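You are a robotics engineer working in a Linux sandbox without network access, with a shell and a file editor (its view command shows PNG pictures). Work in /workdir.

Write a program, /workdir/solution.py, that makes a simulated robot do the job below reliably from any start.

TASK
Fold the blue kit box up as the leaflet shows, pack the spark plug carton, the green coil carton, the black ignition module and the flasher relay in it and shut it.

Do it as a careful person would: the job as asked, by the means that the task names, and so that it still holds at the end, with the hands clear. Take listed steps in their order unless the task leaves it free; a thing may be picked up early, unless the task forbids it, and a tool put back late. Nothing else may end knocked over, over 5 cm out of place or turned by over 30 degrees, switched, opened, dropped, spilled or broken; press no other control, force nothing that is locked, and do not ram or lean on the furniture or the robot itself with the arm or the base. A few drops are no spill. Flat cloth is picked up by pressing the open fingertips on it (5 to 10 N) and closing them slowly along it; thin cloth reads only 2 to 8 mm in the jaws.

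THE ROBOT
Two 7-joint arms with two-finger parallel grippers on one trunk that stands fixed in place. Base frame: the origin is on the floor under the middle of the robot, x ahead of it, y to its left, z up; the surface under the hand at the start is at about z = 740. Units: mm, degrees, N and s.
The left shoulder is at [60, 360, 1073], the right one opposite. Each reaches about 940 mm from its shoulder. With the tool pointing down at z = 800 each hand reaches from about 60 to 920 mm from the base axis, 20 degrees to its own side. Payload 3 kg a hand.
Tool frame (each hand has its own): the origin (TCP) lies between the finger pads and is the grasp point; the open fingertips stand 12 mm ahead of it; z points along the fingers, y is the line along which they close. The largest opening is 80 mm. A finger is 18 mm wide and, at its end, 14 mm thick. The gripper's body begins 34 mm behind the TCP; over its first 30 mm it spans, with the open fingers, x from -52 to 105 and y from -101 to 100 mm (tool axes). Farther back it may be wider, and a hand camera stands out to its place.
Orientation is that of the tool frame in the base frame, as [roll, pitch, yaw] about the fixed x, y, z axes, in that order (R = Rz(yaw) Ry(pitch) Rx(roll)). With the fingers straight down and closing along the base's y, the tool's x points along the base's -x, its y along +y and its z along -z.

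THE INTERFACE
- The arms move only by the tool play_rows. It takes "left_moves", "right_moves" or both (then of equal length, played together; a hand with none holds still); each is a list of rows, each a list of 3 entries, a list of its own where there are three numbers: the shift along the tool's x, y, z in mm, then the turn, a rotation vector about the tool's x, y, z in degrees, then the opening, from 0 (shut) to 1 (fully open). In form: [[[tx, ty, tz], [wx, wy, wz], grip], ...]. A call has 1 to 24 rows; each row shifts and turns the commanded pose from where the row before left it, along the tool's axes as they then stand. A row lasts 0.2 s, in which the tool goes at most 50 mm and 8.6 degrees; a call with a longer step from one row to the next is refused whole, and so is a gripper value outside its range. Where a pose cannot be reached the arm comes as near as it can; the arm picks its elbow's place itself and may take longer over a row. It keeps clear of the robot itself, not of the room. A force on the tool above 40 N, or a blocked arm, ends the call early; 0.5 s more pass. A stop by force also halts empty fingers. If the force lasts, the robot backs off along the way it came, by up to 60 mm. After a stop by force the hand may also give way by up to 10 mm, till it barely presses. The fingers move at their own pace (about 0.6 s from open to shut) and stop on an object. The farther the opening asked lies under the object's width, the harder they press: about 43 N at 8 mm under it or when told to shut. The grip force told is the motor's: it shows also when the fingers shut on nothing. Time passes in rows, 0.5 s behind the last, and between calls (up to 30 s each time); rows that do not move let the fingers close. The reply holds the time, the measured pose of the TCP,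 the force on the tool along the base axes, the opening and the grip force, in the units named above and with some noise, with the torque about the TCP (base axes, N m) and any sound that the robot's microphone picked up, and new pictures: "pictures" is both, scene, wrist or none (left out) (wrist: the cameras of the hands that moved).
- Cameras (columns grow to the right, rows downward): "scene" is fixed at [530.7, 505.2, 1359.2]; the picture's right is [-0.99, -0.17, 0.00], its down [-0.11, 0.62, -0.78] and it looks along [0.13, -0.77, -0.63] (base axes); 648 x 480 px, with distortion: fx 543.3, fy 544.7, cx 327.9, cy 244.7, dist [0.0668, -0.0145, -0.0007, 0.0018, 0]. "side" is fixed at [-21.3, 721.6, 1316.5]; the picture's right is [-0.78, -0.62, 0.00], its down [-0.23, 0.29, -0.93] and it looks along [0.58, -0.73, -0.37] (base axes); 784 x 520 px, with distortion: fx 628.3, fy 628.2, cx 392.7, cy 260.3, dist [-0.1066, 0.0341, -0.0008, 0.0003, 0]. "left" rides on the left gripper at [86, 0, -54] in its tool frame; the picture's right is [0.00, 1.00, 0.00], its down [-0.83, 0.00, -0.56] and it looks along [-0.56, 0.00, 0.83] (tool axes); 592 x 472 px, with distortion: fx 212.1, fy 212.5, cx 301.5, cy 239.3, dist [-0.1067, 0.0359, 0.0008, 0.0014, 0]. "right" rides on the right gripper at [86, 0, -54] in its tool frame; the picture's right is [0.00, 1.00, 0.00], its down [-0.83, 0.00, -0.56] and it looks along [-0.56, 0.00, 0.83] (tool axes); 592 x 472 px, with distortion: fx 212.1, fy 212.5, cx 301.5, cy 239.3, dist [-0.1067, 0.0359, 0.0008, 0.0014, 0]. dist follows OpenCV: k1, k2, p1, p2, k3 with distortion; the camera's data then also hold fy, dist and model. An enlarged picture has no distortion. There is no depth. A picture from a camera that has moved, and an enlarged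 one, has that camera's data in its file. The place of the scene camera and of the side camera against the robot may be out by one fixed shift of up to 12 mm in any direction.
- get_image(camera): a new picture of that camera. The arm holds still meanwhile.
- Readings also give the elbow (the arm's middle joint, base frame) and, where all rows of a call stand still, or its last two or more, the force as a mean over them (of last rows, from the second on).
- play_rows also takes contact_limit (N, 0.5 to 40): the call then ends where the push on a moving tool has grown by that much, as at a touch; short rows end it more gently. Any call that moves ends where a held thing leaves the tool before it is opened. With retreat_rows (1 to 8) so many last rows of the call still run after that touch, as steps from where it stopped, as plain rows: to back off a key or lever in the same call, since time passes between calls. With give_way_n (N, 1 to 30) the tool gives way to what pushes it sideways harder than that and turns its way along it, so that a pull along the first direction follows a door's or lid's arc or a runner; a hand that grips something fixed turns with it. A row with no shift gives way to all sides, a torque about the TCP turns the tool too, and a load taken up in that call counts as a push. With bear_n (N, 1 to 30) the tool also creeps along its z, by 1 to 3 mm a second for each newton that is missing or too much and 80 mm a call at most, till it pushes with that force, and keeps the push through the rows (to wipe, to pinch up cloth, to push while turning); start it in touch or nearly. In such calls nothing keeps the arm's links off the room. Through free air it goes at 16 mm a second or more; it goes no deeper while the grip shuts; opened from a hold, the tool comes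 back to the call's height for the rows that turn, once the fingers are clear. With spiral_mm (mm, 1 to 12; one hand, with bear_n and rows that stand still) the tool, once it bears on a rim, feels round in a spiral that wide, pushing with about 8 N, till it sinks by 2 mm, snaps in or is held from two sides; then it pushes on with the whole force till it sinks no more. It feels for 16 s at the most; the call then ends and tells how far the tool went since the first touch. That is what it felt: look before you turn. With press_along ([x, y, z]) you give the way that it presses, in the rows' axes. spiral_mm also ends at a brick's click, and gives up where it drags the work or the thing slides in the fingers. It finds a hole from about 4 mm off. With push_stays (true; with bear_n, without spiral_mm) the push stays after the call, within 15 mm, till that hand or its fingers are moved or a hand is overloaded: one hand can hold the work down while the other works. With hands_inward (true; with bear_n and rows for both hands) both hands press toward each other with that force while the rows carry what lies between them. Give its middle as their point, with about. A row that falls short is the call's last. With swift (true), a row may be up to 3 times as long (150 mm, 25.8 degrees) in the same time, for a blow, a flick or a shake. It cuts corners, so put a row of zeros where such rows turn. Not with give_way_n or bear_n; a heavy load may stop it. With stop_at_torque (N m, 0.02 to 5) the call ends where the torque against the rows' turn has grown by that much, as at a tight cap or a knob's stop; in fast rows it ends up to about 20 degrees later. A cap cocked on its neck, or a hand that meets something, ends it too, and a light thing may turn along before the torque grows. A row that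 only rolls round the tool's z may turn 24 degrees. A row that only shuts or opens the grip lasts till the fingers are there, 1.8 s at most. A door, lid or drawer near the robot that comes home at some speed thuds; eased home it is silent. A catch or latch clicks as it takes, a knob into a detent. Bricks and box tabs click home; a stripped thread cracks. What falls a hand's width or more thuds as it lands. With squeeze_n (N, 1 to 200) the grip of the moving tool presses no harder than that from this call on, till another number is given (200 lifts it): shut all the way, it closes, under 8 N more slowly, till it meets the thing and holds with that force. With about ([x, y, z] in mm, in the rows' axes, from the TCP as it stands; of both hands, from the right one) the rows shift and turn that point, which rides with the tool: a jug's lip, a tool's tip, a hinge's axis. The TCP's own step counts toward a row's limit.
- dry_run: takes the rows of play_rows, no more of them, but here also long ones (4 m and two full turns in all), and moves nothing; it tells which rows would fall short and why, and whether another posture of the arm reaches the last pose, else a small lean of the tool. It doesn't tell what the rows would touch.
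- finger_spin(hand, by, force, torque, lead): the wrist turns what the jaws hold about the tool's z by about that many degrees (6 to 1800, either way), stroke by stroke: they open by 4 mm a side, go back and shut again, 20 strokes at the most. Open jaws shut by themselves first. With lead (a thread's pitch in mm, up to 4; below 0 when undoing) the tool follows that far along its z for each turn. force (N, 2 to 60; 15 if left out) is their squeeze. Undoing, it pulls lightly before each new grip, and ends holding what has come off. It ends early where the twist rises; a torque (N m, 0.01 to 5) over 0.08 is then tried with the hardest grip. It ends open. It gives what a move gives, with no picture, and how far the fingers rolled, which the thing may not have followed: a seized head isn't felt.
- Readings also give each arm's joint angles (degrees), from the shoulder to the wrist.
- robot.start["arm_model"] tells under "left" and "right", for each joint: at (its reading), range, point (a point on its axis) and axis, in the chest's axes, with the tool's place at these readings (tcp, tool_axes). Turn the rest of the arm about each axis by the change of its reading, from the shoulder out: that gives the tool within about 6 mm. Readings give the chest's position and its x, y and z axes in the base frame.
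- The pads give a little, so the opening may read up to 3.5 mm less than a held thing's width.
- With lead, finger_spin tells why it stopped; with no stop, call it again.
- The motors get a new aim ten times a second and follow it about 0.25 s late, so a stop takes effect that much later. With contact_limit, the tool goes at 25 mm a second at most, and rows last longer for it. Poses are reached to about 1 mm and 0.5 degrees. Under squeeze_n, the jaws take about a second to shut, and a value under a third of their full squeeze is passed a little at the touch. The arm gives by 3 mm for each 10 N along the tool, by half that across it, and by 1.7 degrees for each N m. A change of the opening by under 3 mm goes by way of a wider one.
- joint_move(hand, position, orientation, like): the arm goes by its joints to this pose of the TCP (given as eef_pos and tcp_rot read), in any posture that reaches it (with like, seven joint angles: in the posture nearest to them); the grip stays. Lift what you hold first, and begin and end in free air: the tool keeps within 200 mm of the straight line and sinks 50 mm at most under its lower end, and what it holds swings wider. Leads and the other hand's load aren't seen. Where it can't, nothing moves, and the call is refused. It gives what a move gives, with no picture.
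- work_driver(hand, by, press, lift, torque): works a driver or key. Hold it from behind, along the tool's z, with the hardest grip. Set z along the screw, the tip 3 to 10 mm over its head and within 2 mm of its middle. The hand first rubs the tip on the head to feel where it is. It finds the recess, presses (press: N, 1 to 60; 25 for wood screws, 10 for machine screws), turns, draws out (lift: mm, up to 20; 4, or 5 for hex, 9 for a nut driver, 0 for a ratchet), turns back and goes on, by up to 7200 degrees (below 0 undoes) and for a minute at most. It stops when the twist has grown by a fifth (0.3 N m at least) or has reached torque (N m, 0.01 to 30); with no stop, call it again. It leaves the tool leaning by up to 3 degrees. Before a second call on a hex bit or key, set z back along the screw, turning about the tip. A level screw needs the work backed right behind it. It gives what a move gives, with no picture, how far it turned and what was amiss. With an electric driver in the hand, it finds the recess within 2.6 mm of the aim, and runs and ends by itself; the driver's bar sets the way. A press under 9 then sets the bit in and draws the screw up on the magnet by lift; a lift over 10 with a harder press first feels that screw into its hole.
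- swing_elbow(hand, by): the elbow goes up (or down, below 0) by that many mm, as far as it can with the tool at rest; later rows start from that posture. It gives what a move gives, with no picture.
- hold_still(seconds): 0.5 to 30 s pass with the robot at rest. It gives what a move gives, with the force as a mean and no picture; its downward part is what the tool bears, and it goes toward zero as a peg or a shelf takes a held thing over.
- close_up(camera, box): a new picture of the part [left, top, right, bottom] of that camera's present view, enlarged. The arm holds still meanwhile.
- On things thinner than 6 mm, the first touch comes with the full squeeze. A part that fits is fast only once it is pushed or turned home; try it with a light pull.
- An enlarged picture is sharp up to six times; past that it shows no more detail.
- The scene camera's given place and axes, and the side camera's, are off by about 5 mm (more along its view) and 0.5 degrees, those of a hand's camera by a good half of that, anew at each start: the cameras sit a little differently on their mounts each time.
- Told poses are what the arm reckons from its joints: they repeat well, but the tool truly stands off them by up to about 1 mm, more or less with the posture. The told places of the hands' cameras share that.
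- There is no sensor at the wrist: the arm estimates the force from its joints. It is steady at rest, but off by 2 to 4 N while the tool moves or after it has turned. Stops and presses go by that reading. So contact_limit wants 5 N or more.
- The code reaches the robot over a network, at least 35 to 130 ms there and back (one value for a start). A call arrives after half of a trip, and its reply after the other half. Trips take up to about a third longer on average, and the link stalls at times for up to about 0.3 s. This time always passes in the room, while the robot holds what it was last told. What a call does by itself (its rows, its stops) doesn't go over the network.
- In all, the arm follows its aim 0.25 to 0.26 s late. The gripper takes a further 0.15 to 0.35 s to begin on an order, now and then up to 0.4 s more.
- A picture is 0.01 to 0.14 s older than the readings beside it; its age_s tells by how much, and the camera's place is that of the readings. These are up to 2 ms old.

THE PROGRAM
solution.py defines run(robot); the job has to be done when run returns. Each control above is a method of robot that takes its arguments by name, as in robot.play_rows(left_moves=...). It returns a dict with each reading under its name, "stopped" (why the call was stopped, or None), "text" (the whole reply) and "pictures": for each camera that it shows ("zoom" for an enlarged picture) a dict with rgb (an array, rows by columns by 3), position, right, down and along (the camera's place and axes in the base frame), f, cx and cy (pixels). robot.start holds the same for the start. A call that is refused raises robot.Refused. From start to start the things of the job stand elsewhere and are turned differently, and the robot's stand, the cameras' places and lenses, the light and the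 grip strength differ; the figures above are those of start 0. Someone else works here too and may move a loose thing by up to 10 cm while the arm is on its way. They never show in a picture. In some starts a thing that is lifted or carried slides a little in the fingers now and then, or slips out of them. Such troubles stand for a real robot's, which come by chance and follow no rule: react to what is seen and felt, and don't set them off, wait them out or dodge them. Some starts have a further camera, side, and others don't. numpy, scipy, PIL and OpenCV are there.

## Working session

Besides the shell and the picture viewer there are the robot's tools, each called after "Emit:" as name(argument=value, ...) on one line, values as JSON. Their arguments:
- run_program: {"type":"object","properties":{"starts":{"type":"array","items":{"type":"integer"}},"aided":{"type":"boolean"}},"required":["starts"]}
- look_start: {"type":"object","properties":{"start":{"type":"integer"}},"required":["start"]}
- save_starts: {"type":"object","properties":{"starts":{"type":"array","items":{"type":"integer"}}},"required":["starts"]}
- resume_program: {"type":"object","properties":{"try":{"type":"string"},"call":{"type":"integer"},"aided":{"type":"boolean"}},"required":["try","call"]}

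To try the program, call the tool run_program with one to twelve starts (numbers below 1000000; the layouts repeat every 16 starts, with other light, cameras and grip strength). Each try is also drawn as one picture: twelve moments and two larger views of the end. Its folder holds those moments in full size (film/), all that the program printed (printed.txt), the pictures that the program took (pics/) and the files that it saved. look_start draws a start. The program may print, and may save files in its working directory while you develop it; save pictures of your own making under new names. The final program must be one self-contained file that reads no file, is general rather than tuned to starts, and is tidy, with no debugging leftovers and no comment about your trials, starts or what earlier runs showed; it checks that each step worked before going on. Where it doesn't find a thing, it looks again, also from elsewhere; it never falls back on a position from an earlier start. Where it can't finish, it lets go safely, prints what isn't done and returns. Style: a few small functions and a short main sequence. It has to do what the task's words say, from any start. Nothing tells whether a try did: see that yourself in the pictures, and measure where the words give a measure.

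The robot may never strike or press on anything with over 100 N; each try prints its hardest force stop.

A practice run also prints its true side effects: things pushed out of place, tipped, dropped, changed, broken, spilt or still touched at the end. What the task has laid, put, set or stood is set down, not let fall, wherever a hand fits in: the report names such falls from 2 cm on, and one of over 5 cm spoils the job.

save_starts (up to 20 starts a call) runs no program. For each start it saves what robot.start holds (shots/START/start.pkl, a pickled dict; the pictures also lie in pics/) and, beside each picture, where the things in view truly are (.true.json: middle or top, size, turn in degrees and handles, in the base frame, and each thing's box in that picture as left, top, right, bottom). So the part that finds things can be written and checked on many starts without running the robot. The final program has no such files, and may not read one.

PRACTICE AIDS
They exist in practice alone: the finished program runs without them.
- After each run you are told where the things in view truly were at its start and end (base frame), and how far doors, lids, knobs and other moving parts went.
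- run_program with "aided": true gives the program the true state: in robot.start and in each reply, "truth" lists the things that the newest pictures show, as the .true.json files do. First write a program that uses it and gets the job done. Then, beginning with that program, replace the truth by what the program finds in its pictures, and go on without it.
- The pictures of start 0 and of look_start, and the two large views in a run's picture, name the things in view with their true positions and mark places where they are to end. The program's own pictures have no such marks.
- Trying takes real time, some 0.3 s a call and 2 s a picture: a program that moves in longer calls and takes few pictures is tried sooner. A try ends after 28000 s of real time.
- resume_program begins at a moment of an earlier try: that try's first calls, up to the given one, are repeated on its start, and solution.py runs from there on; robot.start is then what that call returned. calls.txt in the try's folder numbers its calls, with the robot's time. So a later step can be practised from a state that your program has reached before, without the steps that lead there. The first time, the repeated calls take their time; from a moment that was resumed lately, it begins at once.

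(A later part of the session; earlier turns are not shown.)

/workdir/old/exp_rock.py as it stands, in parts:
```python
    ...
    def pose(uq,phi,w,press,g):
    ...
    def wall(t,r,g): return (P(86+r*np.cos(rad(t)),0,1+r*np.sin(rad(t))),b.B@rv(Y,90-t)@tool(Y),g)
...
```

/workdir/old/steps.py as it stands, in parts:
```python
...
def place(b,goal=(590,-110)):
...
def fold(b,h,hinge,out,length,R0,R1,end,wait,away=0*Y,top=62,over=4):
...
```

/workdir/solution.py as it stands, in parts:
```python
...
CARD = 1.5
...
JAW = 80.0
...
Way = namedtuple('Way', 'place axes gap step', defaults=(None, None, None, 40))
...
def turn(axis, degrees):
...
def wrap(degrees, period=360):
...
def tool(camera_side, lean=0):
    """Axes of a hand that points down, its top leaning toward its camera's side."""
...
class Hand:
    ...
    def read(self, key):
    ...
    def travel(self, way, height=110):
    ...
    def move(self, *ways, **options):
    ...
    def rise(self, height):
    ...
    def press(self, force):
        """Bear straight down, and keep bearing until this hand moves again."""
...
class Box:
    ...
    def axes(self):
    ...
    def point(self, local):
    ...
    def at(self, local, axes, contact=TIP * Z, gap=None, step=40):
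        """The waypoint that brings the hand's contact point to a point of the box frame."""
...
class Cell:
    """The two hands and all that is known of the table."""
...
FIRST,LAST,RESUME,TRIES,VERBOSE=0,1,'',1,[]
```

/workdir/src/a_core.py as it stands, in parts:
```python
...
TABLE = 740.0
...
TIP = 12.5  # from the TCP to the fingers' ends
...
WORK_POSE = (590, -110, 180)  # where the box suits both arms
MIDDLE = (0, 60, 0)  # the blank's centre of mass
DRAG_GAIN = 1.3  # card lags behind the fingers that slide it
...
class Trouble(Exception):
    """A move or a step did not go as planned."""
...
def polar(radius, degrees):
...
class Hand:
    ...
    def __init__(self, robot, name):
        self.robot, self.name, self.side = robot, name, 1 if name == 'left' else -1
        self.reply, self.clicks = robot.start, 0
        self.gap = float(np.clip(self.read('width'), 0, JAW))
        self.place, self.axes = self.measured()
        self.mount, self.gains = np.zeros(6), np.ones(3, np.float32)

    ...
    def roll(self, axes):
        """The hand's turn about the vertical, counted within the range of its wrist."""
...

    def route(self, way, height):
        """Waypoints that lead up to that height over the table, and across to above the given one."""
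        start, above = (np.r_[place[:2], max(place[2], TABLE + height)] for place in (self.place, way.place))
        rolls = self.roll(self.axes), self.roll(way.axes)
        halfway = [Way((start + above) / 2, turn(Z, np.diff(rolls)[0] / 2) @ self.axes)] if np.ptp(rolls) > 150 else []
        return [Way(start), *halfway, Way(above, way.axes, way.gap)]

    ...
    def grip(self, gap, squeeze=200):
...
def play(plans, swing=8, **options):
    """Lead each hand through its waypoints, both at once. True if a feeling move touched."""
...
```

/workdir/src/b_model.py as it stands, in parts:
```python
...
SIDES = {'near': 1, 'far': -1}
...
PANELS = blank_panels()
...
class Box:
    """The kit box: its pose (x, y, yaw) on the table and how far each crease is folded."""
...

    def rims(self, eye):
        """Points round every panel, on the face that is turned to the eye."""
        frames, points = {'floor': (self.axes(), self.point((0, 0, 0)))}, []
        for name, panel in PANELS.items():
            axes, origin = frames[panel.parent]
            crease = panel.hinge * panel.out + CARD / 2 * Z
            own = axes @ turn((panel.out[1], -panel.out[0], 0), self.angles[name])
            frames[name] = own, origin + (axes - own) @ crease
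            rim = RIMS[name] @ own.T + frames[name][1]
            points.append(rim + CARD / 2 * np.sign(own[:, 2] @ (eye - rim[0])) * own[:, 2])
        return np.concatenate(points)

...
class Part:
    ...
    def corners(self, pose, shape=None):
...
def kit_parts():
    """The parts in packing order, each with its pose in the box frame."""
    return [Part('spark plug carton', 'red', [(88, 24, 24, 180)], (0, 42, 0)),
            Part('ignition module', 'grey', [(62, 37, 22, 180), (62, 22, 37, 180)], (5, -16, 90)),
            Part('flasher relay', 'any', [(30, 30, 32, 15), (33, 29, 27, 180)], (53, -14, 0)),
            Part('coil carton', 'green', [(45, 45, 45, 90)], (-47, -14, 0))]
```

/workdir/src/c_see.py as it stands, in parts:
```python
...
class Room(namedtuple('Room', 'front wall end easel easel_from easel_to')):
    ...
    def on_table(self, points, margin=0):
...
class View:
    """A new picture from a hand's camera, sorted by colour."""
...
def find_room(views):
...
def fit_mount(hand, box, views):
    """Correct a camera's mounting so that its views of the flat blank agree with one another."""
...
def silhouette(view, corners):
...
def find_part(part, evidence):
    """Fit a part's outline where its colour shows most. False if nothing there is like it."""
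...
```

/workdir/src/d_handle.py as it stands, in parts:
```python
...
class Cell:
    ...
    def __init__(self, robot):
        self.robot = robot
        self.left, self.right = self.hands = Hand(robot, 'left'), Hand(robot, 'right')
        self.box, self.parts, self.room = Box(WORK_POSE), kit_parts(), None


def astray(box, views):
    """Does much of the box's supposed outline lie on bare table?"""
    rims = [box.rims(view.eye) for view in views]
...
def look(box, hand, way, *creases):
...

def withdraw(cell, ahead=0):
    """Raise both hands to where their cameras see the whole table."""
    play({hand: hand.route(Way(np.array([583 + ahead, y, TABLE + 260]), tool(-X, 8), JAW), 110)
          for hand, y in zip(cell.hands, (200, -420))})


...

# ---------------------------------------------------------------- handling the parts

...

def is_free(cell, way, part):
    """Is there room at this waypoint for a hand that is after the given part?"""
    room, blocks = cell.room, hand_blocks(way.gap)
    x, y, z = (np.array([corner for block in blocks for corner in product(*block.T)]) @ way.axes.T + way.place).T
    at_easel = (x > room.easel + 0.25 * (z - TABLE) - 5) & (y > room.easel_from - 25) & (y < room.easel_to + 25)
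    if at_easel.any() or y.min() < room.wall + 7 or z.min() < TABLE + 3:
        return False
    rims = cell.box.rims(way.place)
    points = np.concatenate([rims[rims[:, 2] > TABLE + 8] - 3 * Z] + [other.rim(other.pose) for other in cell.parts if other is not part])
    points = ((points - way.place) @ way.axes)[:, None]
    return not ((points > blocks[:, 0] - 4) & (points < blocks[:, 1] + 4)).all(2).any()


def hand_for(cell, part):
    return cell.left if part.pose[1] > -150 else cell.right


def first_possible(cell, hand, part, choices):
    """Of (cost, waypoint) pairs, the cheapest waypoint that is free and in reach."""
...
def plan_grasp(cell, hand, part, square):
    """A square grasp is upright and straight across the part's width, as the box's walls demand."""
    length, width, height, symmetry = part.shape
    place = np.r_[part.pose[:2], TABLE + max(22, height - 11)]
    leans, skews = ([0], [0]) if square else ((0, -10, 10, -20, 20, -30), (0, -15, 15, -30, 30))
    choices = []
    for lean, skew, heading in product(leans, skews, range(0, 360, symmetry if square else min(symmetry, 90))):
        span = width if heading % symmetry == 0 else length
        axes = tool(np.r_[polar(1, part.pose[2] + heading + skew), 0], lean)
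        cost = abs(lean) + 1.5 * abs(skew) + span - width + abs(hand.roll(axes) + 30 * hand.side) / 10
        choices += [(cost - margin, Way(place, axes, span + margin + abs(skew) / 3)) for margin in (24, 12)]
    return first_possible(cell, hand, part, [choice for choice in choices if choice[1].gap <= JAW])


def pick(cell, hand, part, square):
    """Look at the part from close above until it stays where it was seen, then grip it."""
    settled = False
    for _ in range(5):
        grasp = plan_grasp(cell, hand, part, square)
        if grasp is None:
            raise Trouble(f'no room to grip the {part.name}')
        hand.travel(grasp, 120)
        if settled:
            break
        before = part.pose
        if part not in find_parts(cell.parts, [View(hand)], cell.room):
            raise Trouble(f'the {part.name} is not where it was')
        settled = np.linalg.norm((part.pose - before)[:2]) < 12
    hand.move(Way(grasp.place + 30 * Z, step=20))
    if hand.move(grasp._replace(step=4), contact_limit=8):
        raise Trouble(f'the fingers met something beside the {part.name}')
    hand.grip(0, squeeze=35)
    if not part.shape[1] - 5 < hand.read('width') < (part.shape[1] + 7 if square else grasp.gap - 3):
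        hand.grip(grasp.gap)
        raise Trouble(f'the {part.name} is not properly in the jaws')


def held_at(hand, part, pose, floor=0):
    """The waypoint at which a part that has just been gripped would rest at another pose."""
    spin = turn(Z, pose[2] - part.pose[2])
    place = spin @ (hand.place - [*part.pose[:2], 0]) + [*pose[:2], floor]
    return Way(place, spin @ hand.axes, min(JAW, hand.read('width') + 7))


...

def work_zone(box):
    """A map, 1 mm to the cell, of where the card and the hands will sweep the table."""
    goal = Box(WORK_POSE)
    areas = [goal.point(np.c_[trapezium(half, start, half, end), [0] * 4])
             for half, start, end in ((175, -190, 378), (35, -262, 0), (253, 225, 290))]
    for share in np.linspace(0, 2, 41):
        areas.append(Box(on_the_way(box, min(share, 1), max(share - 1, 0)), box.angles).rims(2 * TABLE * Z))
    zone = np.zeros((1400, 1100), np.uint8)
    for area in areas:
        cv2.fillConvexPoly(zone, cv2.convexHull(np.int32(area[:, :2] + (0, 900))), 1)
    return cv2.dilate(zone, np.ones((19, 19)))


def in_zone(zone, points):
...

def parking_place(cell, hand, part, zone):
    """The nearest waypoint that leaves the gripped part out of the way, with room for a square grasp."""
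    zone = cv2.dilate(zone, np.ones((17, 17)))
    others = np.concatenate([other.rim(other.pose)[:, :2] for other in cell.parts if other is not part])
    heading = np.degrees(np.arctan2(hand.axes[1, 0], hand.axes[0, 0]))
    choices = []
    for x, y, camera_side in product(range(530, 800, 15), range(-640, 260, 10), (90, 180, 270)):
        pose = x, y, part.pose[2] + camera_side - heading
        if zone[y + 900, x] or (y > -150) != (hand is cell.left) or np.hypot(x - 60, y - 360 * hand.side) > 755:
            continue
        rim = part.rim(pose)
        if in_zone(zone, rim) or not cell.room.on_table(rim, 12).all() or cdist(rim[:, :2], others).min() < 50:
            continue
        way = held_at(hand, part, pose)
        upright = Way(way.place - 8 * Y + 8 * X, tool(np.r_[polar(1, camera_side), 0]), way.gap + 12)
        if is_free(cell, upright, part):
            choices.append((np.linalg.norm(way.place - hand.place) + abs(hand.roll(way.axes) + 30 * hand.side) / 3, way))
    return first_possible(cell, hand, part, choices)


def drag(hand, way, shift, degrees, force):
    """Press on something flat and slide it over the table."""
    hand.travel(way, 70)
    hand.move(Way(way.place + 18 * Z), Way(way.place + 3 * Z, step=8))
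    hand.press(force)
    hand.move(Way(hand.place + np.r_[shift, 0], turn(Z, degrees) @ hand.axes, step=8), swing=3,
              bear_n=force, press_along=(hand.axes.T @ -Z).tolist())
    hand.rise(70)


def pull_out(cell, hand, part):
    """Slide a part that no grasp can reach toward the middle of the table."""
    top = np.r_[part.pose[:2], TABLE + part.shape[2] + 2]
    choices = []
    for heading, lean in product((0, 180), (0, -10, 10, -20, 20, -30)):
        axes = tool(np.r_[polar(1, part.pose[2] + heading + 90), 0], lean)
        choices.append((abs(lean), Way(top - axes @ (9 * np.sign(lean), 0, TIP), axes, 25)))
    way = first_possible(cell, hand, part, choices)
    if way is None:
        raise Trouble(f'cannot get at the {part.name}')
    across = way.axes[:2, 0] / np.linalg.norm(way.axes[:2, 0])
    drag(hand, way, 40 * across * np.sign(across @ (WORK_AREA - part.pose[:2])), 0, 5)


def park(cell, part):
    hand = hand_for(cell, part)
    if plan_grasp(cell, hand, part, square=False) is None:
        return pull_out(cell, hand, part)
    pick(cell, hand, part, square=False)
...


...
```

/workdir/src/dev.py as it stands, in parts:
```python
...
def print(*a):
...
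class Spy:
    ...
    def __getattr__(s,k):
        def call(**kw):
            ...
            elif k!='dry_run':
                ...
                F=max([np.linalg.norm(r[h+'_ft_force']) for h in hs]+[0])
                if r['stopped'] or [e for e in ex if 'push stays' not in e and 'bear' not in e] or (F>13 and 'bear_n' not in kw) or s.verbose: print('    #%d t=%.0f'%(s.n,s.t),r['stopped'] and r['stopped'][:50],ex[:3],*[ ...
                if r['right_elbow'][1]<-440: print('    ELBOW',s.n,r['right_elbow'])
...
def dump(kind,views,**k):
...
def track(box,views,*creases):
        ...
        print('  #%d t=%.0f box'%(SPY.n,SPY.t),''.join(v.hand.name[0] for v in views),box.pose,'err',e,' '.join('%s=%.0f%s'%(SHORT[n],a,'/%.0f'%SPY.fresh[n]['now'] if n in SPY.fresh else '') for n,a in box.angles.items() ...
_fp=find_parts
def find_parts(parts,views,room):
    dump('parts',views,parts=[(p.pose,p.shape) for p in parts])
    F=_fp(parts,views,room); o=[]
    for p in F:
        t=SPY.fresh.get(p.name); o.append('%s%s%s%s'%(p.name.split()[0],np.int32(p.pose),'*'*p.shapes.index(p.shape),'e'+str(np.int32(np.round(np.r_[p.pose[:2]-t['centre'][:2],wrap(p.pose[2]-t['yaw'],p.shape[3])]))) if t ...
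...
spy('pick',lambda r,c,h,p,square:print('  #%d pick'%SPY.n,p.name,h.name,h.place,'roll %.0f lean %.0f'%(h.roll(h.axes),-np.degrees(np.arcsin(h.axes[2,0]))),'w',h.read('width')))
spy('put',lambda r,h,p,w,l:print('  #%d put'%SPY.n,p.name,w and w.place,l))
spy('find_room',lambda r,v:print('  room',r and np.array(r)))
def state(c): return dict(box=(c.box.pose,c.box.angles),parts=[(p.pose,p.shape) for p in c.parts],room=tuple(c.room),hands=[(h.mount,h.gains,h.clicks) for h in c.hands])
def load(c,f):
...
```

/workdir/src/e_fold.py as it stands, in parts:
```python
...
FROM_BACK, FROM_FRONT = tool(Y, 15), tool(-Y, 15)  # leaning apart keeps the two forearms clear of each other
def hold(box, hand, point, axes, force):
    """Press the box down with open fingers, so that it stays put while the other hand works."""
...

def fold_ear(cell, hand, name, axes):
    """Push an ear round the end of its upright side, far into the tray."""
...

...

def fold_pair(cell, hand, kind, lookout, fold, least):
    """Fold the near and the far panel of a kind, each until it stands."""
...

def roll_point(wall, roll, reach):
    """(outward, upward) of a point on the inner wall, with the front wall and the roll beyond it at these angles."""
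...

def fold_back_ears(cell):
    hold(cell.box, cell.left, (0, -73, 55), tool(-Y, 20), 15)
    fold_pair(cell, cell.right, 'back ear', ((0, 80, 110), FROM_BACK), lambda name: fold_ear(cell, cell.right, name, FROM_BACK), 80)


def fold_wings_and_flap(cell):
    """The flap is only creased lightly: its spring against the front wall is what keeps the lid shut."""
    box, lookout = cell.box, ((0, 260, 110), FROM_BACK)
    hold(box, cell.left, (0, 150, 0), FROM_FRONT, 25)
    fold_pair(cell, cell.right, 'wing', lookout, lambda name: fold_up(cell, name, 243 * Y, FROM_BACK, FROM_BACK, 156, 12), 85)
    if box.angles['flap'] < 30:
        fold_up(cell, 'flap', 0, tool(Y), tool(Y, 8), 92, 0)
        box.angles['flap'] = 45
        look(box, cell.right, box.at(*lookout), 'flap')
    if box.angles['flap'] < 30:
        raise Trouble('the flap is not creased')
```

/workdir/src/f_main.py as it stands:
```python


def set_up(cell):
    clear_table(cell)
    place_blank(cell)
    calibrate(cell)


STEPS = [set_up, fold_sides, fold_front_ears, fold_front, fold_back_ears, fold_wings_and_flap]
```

```bash
cd /workdir && cat > mx <<'E'
#!/bin/bash
# mx experiment_file : builds solution.py with an experiment (defines exp(c))
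cd /workdir; cat src/[a-f]_*.py src/dev.py $1 > solution.py
cat >> solution.py <<'F'
def run(robot):
    global SPY,CELL
    SPY=Spy(robot); CELL=c=Cell(SPY)
    try: exp(c)
    except Exception: print(traceback.format_exc()[-700:])
F
python3 -c "import solution"
E
chmod +x mx
sed -i "s/if r\['stopped'\] or \[e for e in ex if 'push stays' not in e and 'bear' not in e\]/if r['stopped'] and 'contact_limit' not in kw or [e for e in ex if 'push stays' not in e and 'bear' not in e and 'as was asked' not in e]/" src/dev.py
cat > x1.py <<'E'
def tp(c):
    SPY.get_image(camera='right'); t=SPY.T['blue kit box']; c.box.pose=np.r_[t['centre'][:2],t['yaw']]; return c.box.pose.copy()
def exp(c):
    h=c.right; b=c.box; p=tp(c)
    for pt,cam,force,shift,deg,step,swing,bear in (((0,60,0),X,7,(0,0),-90,40,23,0),((0,60,0),X,3,(0,0),90,40,23,0),((0,100,0),Y,3,(0,0),-90,40,23,0),((0,100,0),Y,7,(0,0),90,40,23,1),
              ((0,60,0),X,3,(60,0),0,40,8,0),((0,60,0),X,7,(0,-60),0,40,8,1),((0,60,0),X,3,(0,15),0,40,8,0),((-112,0,0),X,3,(0,0),90,40,23,0)):
        w=b.at(np.add(pt,CARD*Z),tool(cam),gap=JAW)
        if pt[1]==60: w=w._replace(axes=turn(Z,-deg/2)@w.axes)
        else: deg/=3;  w=w._replace(axes=turn(Z,-deg/2)@w.axes)
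        h.travel(w,40); h.move(Way(w.place+18*Z),Way(w.place+3*Z,step=8)); h.press(force); F0=h.read('ft_force'); z0=h.place[2]
        opt=dict(bear_n=force) if bear else {}
        if not bear: h.move(Way(h.place-0.01*Z))
        F1=h.read('ft_force')
        m=b.point(pt)
        h.move(Way(h.place+np.r_[shift,0],h.axes@turn(Z,-deg),step=step),swing=swing,**opt); F2=h.read('ft_force')
        h.rise(40); q=tp(c); print(pt,force,shift,deg,bear,'->',(b.point(pt)-m)[:2],'%.1f'%wrap(q[2]-p[2]),F0,F1,F2); p=q
E
./mx x1.py
```

```text
(no output)
```

Emit:
resume_program(try="052_start0", call=56, aided=true)

```text
start 0: the program ran to its end; ended at 81 s after 13 calls; force stops 1, the hardest at 40 N; side effects: kit box is still touched; picture: runs/053_start0/film.png
truly, at the start (base frame, mm): blue kit box middle [702.0, -192.0, 741.0], turned 160.0 degrees; spark plug carton middle [597.0, -518.0, 753.0], turned 42.0 degrees; blue kit box inside top [702.0, -193.0, 742.0], turned 160.0 degrees; green coil carton middle [797.0, -541.0, 762.0], turned -87.0 degrees; black ignition module middle [570.0, 108.0, 751.0], turned 87.0 degrees; flasher relay middle [805.0, 75.0, 760.0], turned -27.0 degrees; blue kit box right lid wing middle [536.0, -346.0, 741.0], turned to 0.0 degrees (shut 90.0, open 0.0); blue kit box lid flap middle [602.0, -465.0, 741.0], turned to -0.0 degrees (shut 90.0, open 0.0); blue kit box lid middle [634.0, -378.0, 741.0], turned to -0.0 degrees (shut 90.0, open 0.0); blue kit box right back ear middle [563.0, -248.0, 741.0], turned to 0.0 degrees (shut 90.0, open 0.0); blue kit box back wall middle [667.0, -287.0, 741.0], turned to -0.0 degrees (shut 90.0, open 0.0); blue kit box left lid wing middle [729.0, -416.0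, 741.0], turned to 0.0 degrees (shut 90.0, open 0.0); blue kit box right front ear middle [632.0, -58.0, 741.0], turned to -0.0 degrees (shut 90.0, open 0.0); blue kit box right side middle [597.0, -154.0, 741.0], turned to -0.0 degrees (shut 90.0, open 0.0); blue kit box inner wall middle [756.0, -45.0, 741.0], turned to -0.0 degrees (shut 90.0, open 0.0); blue kit box wall top middle [746.0, -71.0, 741.0], turned to -0.0 degrees (shut 90.0, open 0.0)
truly, at the end (base frame, mm): blue kit box middle [598.0, -120.0, 741.0], turned 164.0 degrees; spark plug carton middle [589.0, -540.0, 752.0], turned 0.0 degrees; blue kit box inside top [598.0, -121.0, 742.0], turned 164.0 degrees; green coil carton middle [797.0, -541.0, 762.0], turned -87.0 degrees; black ignition module middle [665.0, 133.0, 751.0], turned 90.0 degrees; flasher relay middle [805.0, 75.0, 760.0], turned -27.0 degrees; blue kit box back wall middle [571.0, -217.0, 741.0], turned to 0.0 degrees (shut 90.0, open 0.0); blue kit box left back ear middle [678.0, -247.0, 741.0], turned to 0.4 degrees (shut 90.0, open 0.0); blue kit box right back ear middle [464.0, -186.0, 741.0], turned to 0.2 degrees (shut 90.0, open 0.0); blue kit box left side middle [706.0, -151.0, 741.0], turned to 0.2 degrees (shut 90.0, open 0.0); blue kit box right side middle [491.0, -89.0, 741.0], turned to 0.2 degrees (shut 90.0, open 0.0); blue kit box lid middle [544.0, -310.0, 741.0], turned to 0.0 degrees (shut 90.0, open 0.0); blue kit box front wall middle [626.0, -23.0, 741.0], turned to 0.1 degrees (shut 90.0, open 0.0); blue kit box left lid wing middle [642.0, -342.0, 741.0], turned to 0.2 degrees (shut 90.0, open 0.0); blue kit box right lid wing middle [444.0, -286.0, 741.0], turned to 0.1 degrees (shut 90.0, open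 0.0); blue kit box wall top middle [634.0, 4.0, 741.0], turned to -0.0 degrees (shut 90.0, open 0.0)
truly, parts that move: blue kit box right lid wing turns from 90 (shut) to 0 (open) degrees: 0 at the start, 0 to 0.1 on the way, 0.1 at the end; blue kit box lid flap turns from 90 (shut) to 0 (open) degrees: -0 at the start, -0.1 to -0 on the way, -0.1 at the end; blue kit box lid turns from 90 (shut) to 0 (open) degrees: -0 at the start, -0 to -0 on the way, 0 at the end; blue kit box right back ear turns from 90 (shut) to 0 (open) degrees: 0 at the start, 0 to 0.2 on the way, 0.2 at the end; blue kit box back wall turns from 90 (shut) to 0 (open) degrees: -0 at the start, -0 to -0 on the way, 0 at the end; blue kit box left lid wing turns from 90 (shut) to 0 (open) degrees: 0 at the start, 0 to 0.2 on the way, 0.2 at the end; blue kit box right front ear turns from 90 (shut) to 0 (open) degrees: -0 at the start, -0 to 0.1 on the way, 0.1 at the end; blue kit box right side turns from 90 (shut) to 0 (open) degrees: -0 at the start, -0 to 0.2 on the way, 0.2 at the end
```

```bash
cd /workdir && ./lg 200
```

```text
/workdir/runs/053_start0
(0, 60, 0) 7 (0, 0) -90 0 -> [-15.1  -0.2] -7.0 [-3.5  0.   6.5] [-3.6  0.   6.4] [ 2.7 -0.5  1.7]
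    #13 t=81 stopped in row 3 (right hand): the force on the to ['stopped in row 3 (right hand): the force on the tool passed its limit at 40 N (the readings are from after the stop); the commanded po
st recent call last):
  File "solution.py", line 1019, in run
    try: exp(c)
         ~~~^^^
  File "solution.py", line 1014, in exp
    h.move(Way(h.place+np.r_[shift,0],h.axes@turn(Z,-deg),step=step),swing=swing,**opt); F2=h.read('ft_force')
    ~~~~~~^^^^^^^^^^^^^^^^^^^^^^^^^^^^^^^^^^^^^^^^^^^^^^^^^^^^^^^^^^^^^^^^^^^^^^^^^^^^^
  File "solution.py", line 118, in move
    return play({self: ways}, **options)
  File "solution.py", line 153, in play
    raise (Slip if 'left the tool' in fault else Trouble)(fault)
<run_path>.Trouble: stopped in row 3 (right hand): the force on the tool passed its limit at 40 N (the readings are from after the stop); the commanded pose is now the measured one
```

```bash
cd /workdir
python3 - <<'E'
import re
def sub(f,a,b):
    s=open(f).read(); assert s.count(a)==1,(f,a,s.count(a)); open(f,'w').write(s.replace(a,b))
def between(f,a,z,b):
    s=open(f).read(); i=s.index(a); j=s.index(z,i) if z else len(s); open(f,'w').write(s[:i]+b+s[j:])
open('ed.py','w').write('''def sub(f,a,b):
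    f=F(f); s=open(f).read(); assert s.count(a)==1,(f,a,s.count(a)); open(f,'w').write(s.replace(a,b))
def between(f,a,z,b):
    f=F(f); s=open(f).read(); i=s.index(a); j=s.index(z,i) if z else len(s); open(f,'w').write(s[:i]+b+s[j:])
def F(f):
    import glob
    return glob.glob('/workdir/src/%s_*.py'%f)[0] if len(f)==1 else '/workdir/src/'+f
''')
from ed import *
sub('b',"(0, 42, 0))","(8, 44, 0))"); sub('b',"(5, -16, 90)","(3, -18, 90)"); sub('b',"(53, -14, 0)","(54, -19, 0)"); sub('b',"(-47, -14, 0)","(-52, -5, 0)")
between('c',"def find_parts(",None,'''def find_parts(cell, views, wanted):
    """Those of the wanted parts that the views show; plain colours come first, and each part hides its pixels from the rest."""
    evidence = {}
    for view in views:
        sure = cell.room.on_table(view.ground, 4) | (view.maps['red'] + view.maps['green'] > 0)
        evidence[view] = cv2.blur(np.where(sure, 2.0 * view.maps['any'] - 1, 0.3 * view.maps['grey']) * view.clear, (3, 3))
    found = set()
    for part in sorted(cell.parts, key=lambda part: (part in wanted, ('green', 'red', 'grey', 'any').index(part.colour))):
        if part in wanted and find_part(part, evidence):
            found.add(part)
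        if part.pose is not None:
            for view, image in evidence.items():
                image[cv2.dilate(silhouette(view, part.corners(part.pose)), np.ones((7, 7))) > 0] = 0
    return found
''')
sub('d',"""Box(WORK_POSE), kit_parts(), None
""","""Box(WORK_POSE), kit_parts(), None

    def loose(self):
        return [part for part in self.parts if part.pose is None or not self.box.holds(part.rim(part.pose), -6)]
""")
sub('b',"""    def rims(self, eye):""","""    def holds(self, points, margin):
        local = (points - self.point((0, 0, 0))) @ self.axes()
        return self.angles['front wall'] > 70 and (np.abs(local[:, :2]) + margin < (85, 69)).all()

    def rims(self, eye):""")
between('d',"def withdraw(","# ---------------------------------------------------------------- handling",'''def withdraw(cell, lookouts=LOOKOUTS[0]):
    """Raise both hands to where their cameras see the whole table."""
    play({hand: hand.route(Way(np.array([*place, TABLE + 260]), tool(-X, 8), JAW), 110) for hand, place in zip(cell.hands, lookouts)})


def survey(cell):
    """Find the box and the loose parts; from other places too if need be."""
    missing = set(cell.loose())
    for lookouts in LOOKOUTS:
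        withdraw(cell, lookouts)
        views = [View(hand) for hand in cell.hands]
        with suppress(Trouble):
            cell.room = cell.room or find_room(views)
            track(cell.box, views)
            missing -= find_parts(cell, views, missing)
            if not missing:
                return withdraw(cell)
    raise Trouble('cannot make out the ' + (' or the '.join(part.name for part in missing) or 'box'))


''')
sub('a',"MIDDLE =","LOOKOUTS = [((583, 200), (583, -420)), ((673, 200), (673, -450)), ((620, -20), (560, -480))]  # left and right hand\nMIDDLE =")
sub('d',"find_parts(cell.parts, [View(hand)], cell.room)","find_parts(cell, [View(hand)], cell.loose())")
between('d',"def held_at(","def work_zone(",'''def held_at(hand, part, x, y, heading, floor=0):
    """The waypoint, with the camera's side turned to that heading, at which a part that has just been gripped rests at x, y."""
    spin = turn(Z, heading - 180 - hand.roll(hand.axes))
    place = spin @ (hand.place - [*part.pose[:2], 0]) + [x, y, floor]
    return Way(place, spin @ hand.axes, min(JAW, hand.read('width') + 7))


def carried_pose(hand, part, way):
    """Where a part that has just been gripped will be when the hand is at the waypoint."""
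    place = way.axes @ hand.axes.T @ ([*part.pose[:2], 0] - hand.place) + way.place
    return np.r_[place[:2], part.pose[2] + hand.roll(way.axes) - hand.roll(hand.axes)]


def clearance(cell, part, way):
    """How high the part has to be lifted to pass over what lies on its way."""
    points = np.concatenate([cell.box.rims(way.place), other_rims(cell, part)])
    distances = cdist(points[:, :2], np.linspace(part.pose[:2], way.place[:2], 30)).min(1)
    under_hand = 45 * (distances > 60) * (way.axes[2, 2] < -0.99)
    return np.max((points[:, 2] - under_hand)[distances < 140], initial=TABLE) - TABLE + 14


def put(cell, hand, part, way):
    """Carry the gripped part to the waypoint, lower it until it rests and let go."""
    if way is None:
        raise Trouble(f'no room to set the {part.name} down')
    lift, pose = clearance(cell, part, way), carried_pose(hand, part, way)
    hand.move(Way(hand.place + lift * Z, step=15))
    hand.travel(way._replace(gap=0), hand.place[2] - TABLE)
    hand.move(Way(way.place + 8 * Z, step=5), Way(way.place - Z, step=2.5), contact_limit=6)
    hand.grip(way.gap)
    hand.laden, part.pose = False, pose
    hand.rise(110)


''')
sub('d',"def is_free(",'''def other_rims(cell, part):
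    return np.concatenate([other.rim(other.pose) for other in cell.parts if other is not part])


def is_free(''')
sub('d',"""    points = np.concatenate([rims[rims[:, 2] > TABLE + 8] - 3 * Z] + [other.rim(other.pose) for other in cell.parts if other is not part])
""","""    points = np.concatenate([rims[rims[:, 2] > TABLE + 8] - 3 * Z, other_rims(cell, part)])
""")
sub('d',"""is not properly in the jaws')
""","""is not properly in the jaws')
    hand.laden = True
""")
sub('a',"self.reply, self.clicks = robot.start, 0","self.reply, self.clicks, self.laden = robot.start, 0, False")
between('d',"def parking_place(","def drag(",'''def parking_place(cell, hand, part):
    """The nearest waypoint that leaves the gripped part out of the way, with room for a square grasp."""
    zone, others, choices = cv2.dilate(work_zone(cell.box), np.ones((17, 17))), other_rims(cell, part)[:, :2], []
    for x, y, heading in product(range(530, 800, 15), range(-640, 260, 10), (90, 180, 270)):
        if zone[y + 900, x] or hand is not hand_for(cell, y) or np.hypot(x - 60, y - 360 * hand.side) > 755:
            continue
        way = held_at(hand, part, x, y, heading)
        rim = part.rim(carried_pose(hand, part, way))
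        if in_zone(zone, rim) or not cell.room.on_table(rim, 12).all() or cdist(rim[:, :2], others).min() < 50:
            continue
        if is_free(cell, Way(way.place - 8 * Y + 8 * X, tool(np.r_[polar(1, heading), 0]), way.gap + 12), part):
            choices.append((np.linalg.norm(way.place - hand.place) + hand.strain(way.axes) / 3, way))
    return first_possible(cell, hand, part, choices)


def packing_place(cell, hand, part):
    """The waypoint that leaves the gripped part in the box, as near its own slot as there is room."""
    box, others, choices = cell.box, other_rims(cell, part)[:, :2], []
    for dx, dy, spin in product(range(-120, 121, 6), range(-90, 91, 6), (0, 90, 180, 270)):
        x, y, _ = box.point((part.slot[0] + dx, part.slot[1] + dy, 0))
        if box.holds(np.array([[x, y, 0]]), 18):
            way = held_at(hand, part, x, y, box.pose[2] + part.slot[2] + spin, CARD)
            rim = part.rim(carried_pose(hand, part, way))
            if box.holds(rim, 6) and cdist([*rim[:, :2], (x, y)], others).min() > 6:
                choices.append((np.hypot(dx, dy) + spin % 180 / 3 + hand.strain(way.axes) / 100, way))
    return first_possible(cell, hand, part, choices)


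''')
sub('a',"""    def route(self""",'''    def strain(self, axes):
        """How far these axes turn the wrist from its easiest posture."""
        return abs(self.roll(axes) + 30 * self.side)

    def route(self''')
sub('d',"abs(hand.roll(axes) + 30 * hand.side) / 10","hand.strain(axes) / 10")
sub('d',"""def hand_for(cell, part):
    return cell.left if part.pose[1] > -150 else cell.right""","""def hand_for(cell, y):
    return cell.left if y > -150 else cell.right""")
between('d',"def drag(","def pull_out(",'''def drag(hand, way, shift, force):
    """Press on something flat and slide it over the table."""
    hand.travel(way, 70)
    hand.move(Way(way.place + 18 * Z), Way(way.place + 3 * Z, step=8))
    hand.press(force)
    hand.move(Way(hand.place + np.r_[shift, 0], step=8), bear_n=force, press_along=(hand.axes.T @ -Z).tolist())
    hand.rise(70)


''')
sub('d',"part.pose[:2])), 0, 5)","part.pose[:2])), 5)")
between('d',"def park(",None,'''def can_grasp(cell, part, square=False):
    return plan_grasp(cell, hand_for(cell, part.pose[1]), part, square) is not None


def relocate(cell, part, packing=False):
    """Bring a part one move nearer to being parked, or packed."""
    hand = hand_for(cell, part.pose[1])
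    if packing and can_grasp(cell, part, square=True):
        pick(cell, hand, part, square=True)
        put(cell, hand, part, packing_place(cell, hand, part))
    elif can_grasp(cell, part):
        pick(cell, hand, part, square=False)
        put(cell, hand, part, parking_place(cell, hand, part))
    else:
        pull_out(cell, hand, part)
    survey(cell)


def clear_table(cell):
    """Move the loose parts out of the way of the folding."""
    for _ in range(8):
        zone = work_zone(cell.box)
        parts = [part for part in cell.loose() if in_zone(zone, part.rim(part.pose))]
        if not parts:
            return
        relocate(cell, max(parts, key=lambda part: (can_grasp(cell, part), part.shape[2])))
    raise Trouble('parts still lie in the way')


# ---------------------------------------------------------------- placing the box

def on_the_way(box, slid, turned):
    """The box's pose once these shares of the shift and of the turn to the work pose are made; it swerves round the easel."""
    degrees = wrap(WORK_POSE[2] - box.pose[2])
    middle = box.point(MIDDLE) + slid * misplacement(box) - abs(degrees) / 5 * np.sin(np.pi * turned) * X
    yaw = box.pose[2] + turned * degrees
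    return np.r_[(middle - turn(Z, yaw) @ MIDDLE)[:2], yaw]


def misplacement(box):
    return Box(WORK_POSE).point(MIDDLE) - box.point(MIDDLE)


def slide_blank(cell):
    """Slide the flat blank to where both hands reach it."""
    box = cell.box
    for _ in range(6):
        clear_table(cell)
        shift = misplacement(box)[:2]
        if np.linalg.norm(shift) < 25:
            return
        drag(cell.right, Way(box.point(MIDDLE) + (TIP + CARD) * Z, tool(-X), JAW), DRAG_GAIN * shift, 7)
        box.pose[:2] += shift
        survey(cell)
    raise Trouble('the blank will not slide into place')


def square_up(cell):
    """Take the box by an upright side and bring it to the work pose."""
    box, hand = cell.box, cell.right
    for _ in range(4):
        clear_table(cell)
        degrees = wrap(WORK_POSE[2] - box.pose[2])
        if abs(degrees) < 5 and np.linalg.norm(misplacement(box)) < 18:
            return
        end = max(SIDES, key=lambda end: box.angles[f'{end} side'])
        outward, upward = polar(40, box.angles[f'{end} side'])
        point, axes = (SIDES[end] * (86 + outward), 0, upward), tool(Y if degrees > 0 else -Y)
        ways = [Box(on_the_way(box, share, share)).at(point, axes, 0 * Z, step=10) for share in np.linspace(0, 1, 13)]
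        hand.travel(ways[0]._replace(gap=30), 90)
        hand.move(ways[0])
        hand.grip(0)
        hand.move(*ways, swing=4)
        hand.grip(30)
        box.pose = np.array(WORK_POSE, float)
        survey(cell)
    raise Trouble('the box will not turn into place')


def calibrate(cell):
    """Learn how each camera sits on its hand from three views of the flat blank."""
    for hand in cell.hands:
        views = []
        for camera_side, y, height in ((Y, 90, 110), (X, 40, 190), (-Y, -30, 110)):
            hand.travel(Box(WORK_POSE).at((0, y, height), tool(camera_side)))
            views.append(View(hand))
        withdraw(cell)
        fit_mount(hand, cell.box, views)
        if astray(cell.box, views):
            hand.mount = np.zeros(6)
            raise Trouble('the views of the blank do not agree')
''')
between('e',"def fold_pair(","def roll_point(",'''def fold_until(cell, hand, name, least, lookout, fold, *details):
    """Fold a panel until the hand's camera, from the lookout, finds it standing at the least angle."""
    box = cell.box
    watched = [name] + [child for child, panel in PANELS.items() if panel.parent == name]
    for tries_left in (2, 1, 0):
        look(box, hand, box.at(*lookout), *watched)
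        if box.angles[name] >= least:
            return
        if tries_left:
            fold(cell, name, *details)
            box.angles[name] = least + 8
    raise Trouble(f'the {name} does not stand')


def fold_side(cell, name):
    """The tray is alike at both ends, so this also works on a blank that lies the wrong way round."""
    facing = -np.sign(cell.box.axes()[0, 0])
    axes = tool(facing * Y, 15)
    if cell.box.angles[name] < 80:
        hold(cell.box, cell.left, -108 * facing * Y, tool(facing * X), 28)
        fold_until(cell, cell.right, name, 80, ((0, 120 * facing, 130), axes), fold_up, 54 * facing * Y, axes, axes, 150, 15)


def fold_sides(cell):
    first, second = sorted(SIDES, key=lambda end: cell.box.point(SIDES[end] * X)[0])
    fold_side(cell, f'{first} side')
    survey(cell)
    square_up(cell)
    fold_side(cell, f'{second} side')


def fold_front_ears(cell):
    hold(cell.box, cell.right, (0, 170, 0), FROM_BACK, 25)
    for end in SIDES:
        fold_until(cell, cell.left, f'{end} front ear', 75, ((0, -60, 110), FROM_FRONT), fold_ear, cell.left, FROM_FRONT)


''')
sub('e',"def fold_ear(cell, hand, name, axes)","def fold_ear(cell, name, hand, axes)")
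between('e',"def fold_back_ears(",None,'''def fold_back_ears(cell):
    hold(cell.box, cell.left, (0, -73, 55), tool(-Y, 20), 15)
    for end in SIDES:
        fold_until(cell, cell.right, f'{end} back ear', 80, ((0, 80, 110), FROM_BACK), fold_ear, cell.right, FROM_BACK)


def fold_wings_and_flap(cell):
    """The flap is only creased lightly: its spring against the front wall is what keeps the lid shut."""
    lookout = (0, 260, 110), FROM_BACK
    hold(cell.box, cell.left, (0, 150, 0), FROM_FRONT, 25)
    for end in SIDES:
        fold_until(cell, cell.right, f'{end} wing', 85, lookout, fold_up, 243 * Y, FROM_BACK, FROM_BACK, 156, 12)
    fold_until(cell, cell.right, 'flap', 34, lookout, fold_up, 0, tool(Y), tool(Y, 8), 92, 0)


def lid_point(wall, lid, reach):
    """A point on the lid's middle line, with the back wall and the lid at these angles."""
    return np.r_[0, (74.5, CARD / 2) + polar(52.5, wall) + polar(reach, wall + lid)]


def hold_front_wall(cell):
    hold(cell.box, cell.left, (0, -65, 55), tool(-Y, 30), 12)


def fold_back_wall(cell):
    """Swing the lid up by its flap, which bends the back wall's crease and leaves the lid's own straight."""
    box, hand = cell.box, cell.right

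    def pinch(wall, flap, gap=0, reach=35):
        point = lid_point(wall, 0, 142) + np.r_[0, polar(reach, wall + flap)]
        return box.at(point, turn(X, wall + flap - 90) @ tool(X), 0 * Z, gap, 10)
    hold_front_wall(cell)
    start = box.angles['back wall']
    hand.travel(pinch(start, 68, 52, 105))
    hand.move(pinch(start, 68, 52))
    hand.grip(0, squeeze=20)
    hand.move(*[pinch(wall, 68 - wall / 2) for wall in np.linspace(start, 90, 10)])
    cell.robot.hold_still(seconds=10)
    hand.move(*[pinch(wall, 45) for wall in (75, 65, 55, 45)])
    hand.grip(48)
    hand.move(pinch(45, 45, 48, 75))
    box.angles['back wall'] = 35
    look(box, hand, box.at((30, 220, 245), tool(X)), 'back wall', 'lid', 'flap')
    if box.angles['back wall'] < 25:
        raise Trouble('the back wall is not creased')


# ---------------------------------------------------------------- packing and shutting

def pack(cell):
    box, hand = cell.box, cell.left
    for _ in range(14):
        if not cell.loose():
            break
        relocate(cell, cell.loose()[0], packing=True)
    hand.travel(box.at((0, -10, 170), tool(-Y, -10)))
    unseen = set(cell.parts) - find_parts(cell, [View(hand)], cell.parts)
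    for part in unseen:
        part.pose = None
    if cell.loose():
        raise Trouble(f'the {cell.loose()[0].name} is not in the box')


def shut_lid(cell):
    """The right hand pushes the lid over from behind, and the left tucks the flap in behind the front wall."""
    box, left, right = cell.box, cell.left, cell.right

    def push(wall, lid, reach, step=8, off=0):
        axes, normal = tool(Y, np.interp(wall + lid, (70, 125), (45, 20))), np.r_[0, polar(1, wall + lid - 90)]
        return box.at(lid_point(wall, lid, reach) + normal * (CARD / 2 + off + 9 * abs(normal @ axes[:, 0])), axes, gap=0, step=step)

    def tuck(y, z, step=4):
        return box.at((0, y, z), tool(-Y, 42), (-9, 0, TIP), JAW, step)
    hold_front_wall(cell)
    right.travel(push(20, 0, 240), 200)
    right.move(push(20, 0, 240, 40), push(22, 0, 175, 40), push(24, 0, 130, 20), squeeze_n=200)
    right.move(*[push(*stage, 12) for stage in ((33, 0, 130), (45, 0, 129), (60, 0, 124), (72, 3, 118), (84, 6, 112), (90, 15, 106), (90, 30, 100))])
    left.rise(82)
    left.move(tuck(-145, 80, 40))
    right.move(push(90, 45, 95), push(90, 60, 92))
    left.move(tuck(-105, 115, 40), tuck(-85, 110), tuck(-70, 97), tuck(-59, 86))
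    for lid, z in ((63, 81), (66, 75), (69, 70), (72, 67), (75, 67)):
        play({left: [tuck(-59, z, 9)], right: [push(90, lid, 92)]})
    left.move(tuck(-70, 70), tuck(-150, 75, 40))
    right.move(*[push(90, lid, 92, 3) for lid in (80, 85, 90)])
    cell.robot.hold_still(seconds=15)
    right.move(push(90, 90, 92, off=110))
    box.angles.update(dict.fromkeys(('back wall', 'lid', 'flap'), 88))
    withdraw(cell)
    cell.robot.hold_still(seconds=8)
    look(box, right, box.at((110, 0, 110), tool(X)), 'back wall', 'lid')
    if box.angles['back wall'] + box.angles['lid'] < 172:
        raise Trouble('the lid has sprung open')
''')
open('src/f_main.py','w').write('''

# ---------------------------------------------------------------- the job

STEPS = {'sliding the blank into reach': slide_blank, 'calibrating the cameras': calibrate, 'folding the sides': fold_sides,
         'folding the front ears': fold_front_ears, 'locking the front wall': fold_front, 'folding the back ears': fold_back_ears,
         'folding the wings and the flap': fold_wings_and_flap, 'raising the back wall': fold_back_wall,
         'packing the parts': pack, 'shutting the lid': shut_lid}


def let_go(cell):
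    """Set down what a hand holds, and lift both hands clear."""
    for hand in cell.hands:
        with suppress(Trouble, cell.robot.Refused):
            if hand.laden and hand.read('width') > 10:
                hand.move(Way(np.r_[hand.place[:2], TABLE + TIP + 3], step=4), contact_limit=6)
            if hand.gap < 10:
                hand.grip(min(JAW, hand.read('width') + 8))
            hand.laden = False
            hand.move(Way(hand.place + 60 * Z, step=10))


def attempt(cell, step):
    """Look the table over and do a step; after trouble, let go and begin it again."""
    for tries_left in (3, 2, 1, 0):
        try:
            survey(cell)
            if cell.box.angles['far side'] > 70 and cell.box.angles['back wall'] < 15:
                square_up(cell)
            return step(cell)
        except (Trouble, cell.robot.Refused):
            let_go(cell)
            if not tries_left:
                raise


def run(robot):
    cell = Cell(robot)
    for done, step in enumerate(STEPS.values()):
        try:
            attempt(cell, step)
        except (Trouble, robot.Refused) as trouble:
            print(f'Stopped: {trouble}. Not done: {", ".join(list(STEPS)[done:])}.')
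            break
    with suppress(Trouble, robot.Refused):
        withdraw(cell)
''')
between('dev.py',"_fp=find_parts","    for p in F:",'''_fp=find_parts
def find_parts(c,views,wanted):
    dump('parts',views,parts=[(p.pose,p.shape) for p in c.parts],wanted=[p.name for p in wanted])
    F=_fp(c,views,wanted); o=['NOT:'+p.name.split()[0] for p in wanted if p not in F and len(views)>1]
''')
sub('dev.py',"lambda r,h,p,w,l:print('  #%d put'%SPY.n,p.name,w and w.place,l)","lambda r,c,h,p,w:print('  #%d put'%SPY.n,p.name,w and w.place)")
between('dev.py',"def run(robot):",None,'''_lg=let_go
def let_go(c):
    import sys
    print('  TROUBLE #%d'%SPY.n,str(sys.exc_info()[1])[:150],[(f.name,f.lineno) for f in traceback.extract_tb(sys.exc_info()[2])][1:5]); _lg(c)
def run(robot):
    global SPY,CELL
    SPY=Spy(robot); SPY.Refused=robot.Refused; CELL=c=Cell(SPY); t0=time.time()
    try:
        if RESUME: load(c,RESUME)
        for i,step in list(enumerate(STEPS.values()))[FIRST:LAST]:
            print('STEP',i,step.__name__,'#%d t=%.0f real %.0f'%(SPY.n,SPY.t,time.time()-t0)); pickle.dump(state(c),open('state%d.pkl'%i,'wb'))
            SPY.verbose=i in VERBOSE
            def once(c):
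                try: step(c)
                except Trouble as e: raise RuntimeError(e)
            attempt(c,step if TRIES>1 else once)
        print('END #%d t=%.0f real %.0f'%(SPY.n,SPY.t,time.time()-t0)); pickle.dump(state(c),open('state%d.pkl'%(i+1),'wb'))
        withdraw(c)
    except Exception as e: print('#%d'%SPY.n,''.join(traceback.format_exception(e.__context__ or e))[-500:]); SPY.get_image(camera='scene')
''')
E
./mk 0 4
```

```text
(no output)
```

Emit:
run_program(starts=[9], aided=true)

```text
start 9: the program ran to its end; ended at 0 s after 1 calls; force stops 0; side effects: none; picture: runs/054_start9/film.png
truly, at the start (base frame, mm): blue kit box middle [667.0, -218.0, 741.0], turned -6.0 degrees; spark plug carton middle [727.0, -511.0, 752.0], turned -112.0 degrees; blue kit box inside top [667.0, -217.0, 742.0], turned -6.0 degrees; green coil carton middle [570.0, -546.0, 762.0], turned -95.0 degrees; black ignition module middle [673.0, 182.0, 751.0], turned -128.0 degrees; flasher relay middle [547.0, 131.0, 760.0], turned -85.0 degrees; blue kit box lid flap middle [695.0, 71.0, 741.0], turned to 0.0 degrees (shut 90.0, open 0.0); blue kit box left lid wing middle [584.0, -8.0, 741.0], turned to 0.0 degrees (shut 90.0, open 0.0); blue kit box lid middle [686.0, -22.0, 741.0], turned to 0.0 degrees (shut 90.0, open 0.0); blue kit box left front ear middle [546.0, -308.0, 741.0], turned to -0.0 degrees (shut 90.0, open 0.0); blue kit box left back ear middle [566.0, -108.0, 741.0], turned to 0.0 degrees (shut 90.0, open 0.0); blue kit box inner wall middle [652.0, -375.0, 741.0], turned to -0.0 degrees (shut 90.0, open 0.0); blue kit box wall top middle [654.0, -347.0, 741.0], turned to -0.0 degrees (shut 90.0, open 0.0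); blue kit box right lid wing middle [789.0, -28.0, 741.0], turned to 0.0 degrees (shut 90.0, open 0.0); blue kit box back wall middle [677.0, -118.0, 741.0], turned to -0.0 degrees (shut 90.0, open 0.0); blue kit box left side middle [555.0, -207.0, 741.0], turned to -0.0 degrees (shut 90.0, open 0.0)
truly, at the end (base frame, mm): blue kit box middle [667.0, -218.0, 741.0], turned -6.0 degrees; spark plug carton middle [727.0, -511.0, 752.0], turned -112.0 degrees; blue kit box inside top [667.0, -217.0, 742.0], turned -6.0 degrees; green coil carton middle [570.0, -546.0, 762.0], turned -95.0 degrees; black ignition module middle [673.0, 182.0, 751.0], turned -128.0 degrees; flasher relay middle [547.0, 131.0, 760.0], turned -85.0 degrees; blue kit box lid flap middle [695.0, 71.0, 741.0], turned to 0.0 degrees (shut 90.0, open 0.0); blue kit box left lid wing middle [584.0, -8.0, 741.0], turned to 0.0 degrees (shut 90.0, open 0.0); blue kit box lid middle [686.0, -22.0, 741.0], turned to 0.0 degrees (shut 90.0, open 0.0); blue kit box left front ear middle [546.0, -308.0, 741.0], turned to -0.0 degrees (shut 90.0, open 0.0); blue kit box left back ear middle [566.0, -108.0, 741.0], turned to 0.0 degrees (shut 90.0, open 0.0); blue kit box inner wall middle [652.0, -375.0, 741.0], turned to -0.0 degrees (shut 90.0, open 0.0); blue kit box wall top middle [654.0, -347.0, 741.0], turned to -0.0 degrees (shut 90.0, open 0.0); blue kit box right lid wing middle [789.0, -28.0, 741.0], turned to 0.0 degrees (shut 90.0, open 0.0); blue kit box back wall middle [677.0, -118.0, 741.0], turned to -0.0 degrees (shut 90.0, open 0.0); blue kit box left side middle [555.0, -207.0, 741.0], turned to -0.0 degrees (shut 90.0, open 0.0)
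truly, parts that move: blue kit box lid flap turns from 90 (shut) to 0 (open) degrees: 0 at the start, 0 to 0 on the way, 0 at the end; blue kit box left lid wing turns from 90 (shut) to 0 (open) degrees: 0 at the start, 0 to 0 on the way, 0 at the end; blue kit box lid turns from 90 (shut) to 0 (open) degrees: 0 at the start, 0 to 0 on the way, 0 at the end; blue kit box left front ear turns from 90 (shut) to 0 (open) degrees: -0 at the start, -0 to -0 on the way, -0 at the end; blue kit box left back ear turns from 90 (shut) to 0 (open) degrees: 0 at the start, 0 to 0 on the way, 0 at the end; blue kit box inner wall turns from 90 (shut) to 0 (open) degrees: -0 at the start, -0 to -0 on the way, -0 at the end; blue kit box wall top turns from 90 (shut) to 0 (open) degrees: -0 at the start, -0 to -0 on the way, -0 at the end; blue kit box right lid wing turns from 90 (shut) to 0 (open) degrees: 0 at the start, 0 to 0 on the way, 0 at the end
```

```bash
cd /workdir && ./lg 220
```

```text
/workdir/runs/054_start9
STEP 0 slide_blank #0 t=0 real 0
#0 %i,'wb'))
                                                                                                   ~~~~~^^^
  File "solution.py", line 1156, in state
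    def state(c): return dict(box=(c.box.pose,c.box.angles),parts=[(p.pose,p.shape) for p in c.parts],room=tuple(c.room),hands=[(h.mount,h.gains,h.clicks) for h in c.hands])
                                                                                                           ~~~~~^^^^^^^^
TypeError: 'NoneType' object is not iterable
```

```bash
cd /workdir && sed -i 's/room=tuple(c.room),hands/room=c.room and tuple(c.room),hands/' src/dev.py && ./mk 0 4 && python3 -m pyflakes solution.py 2>&1 | head
```

```text
python3.13: No module named pyflakes
```

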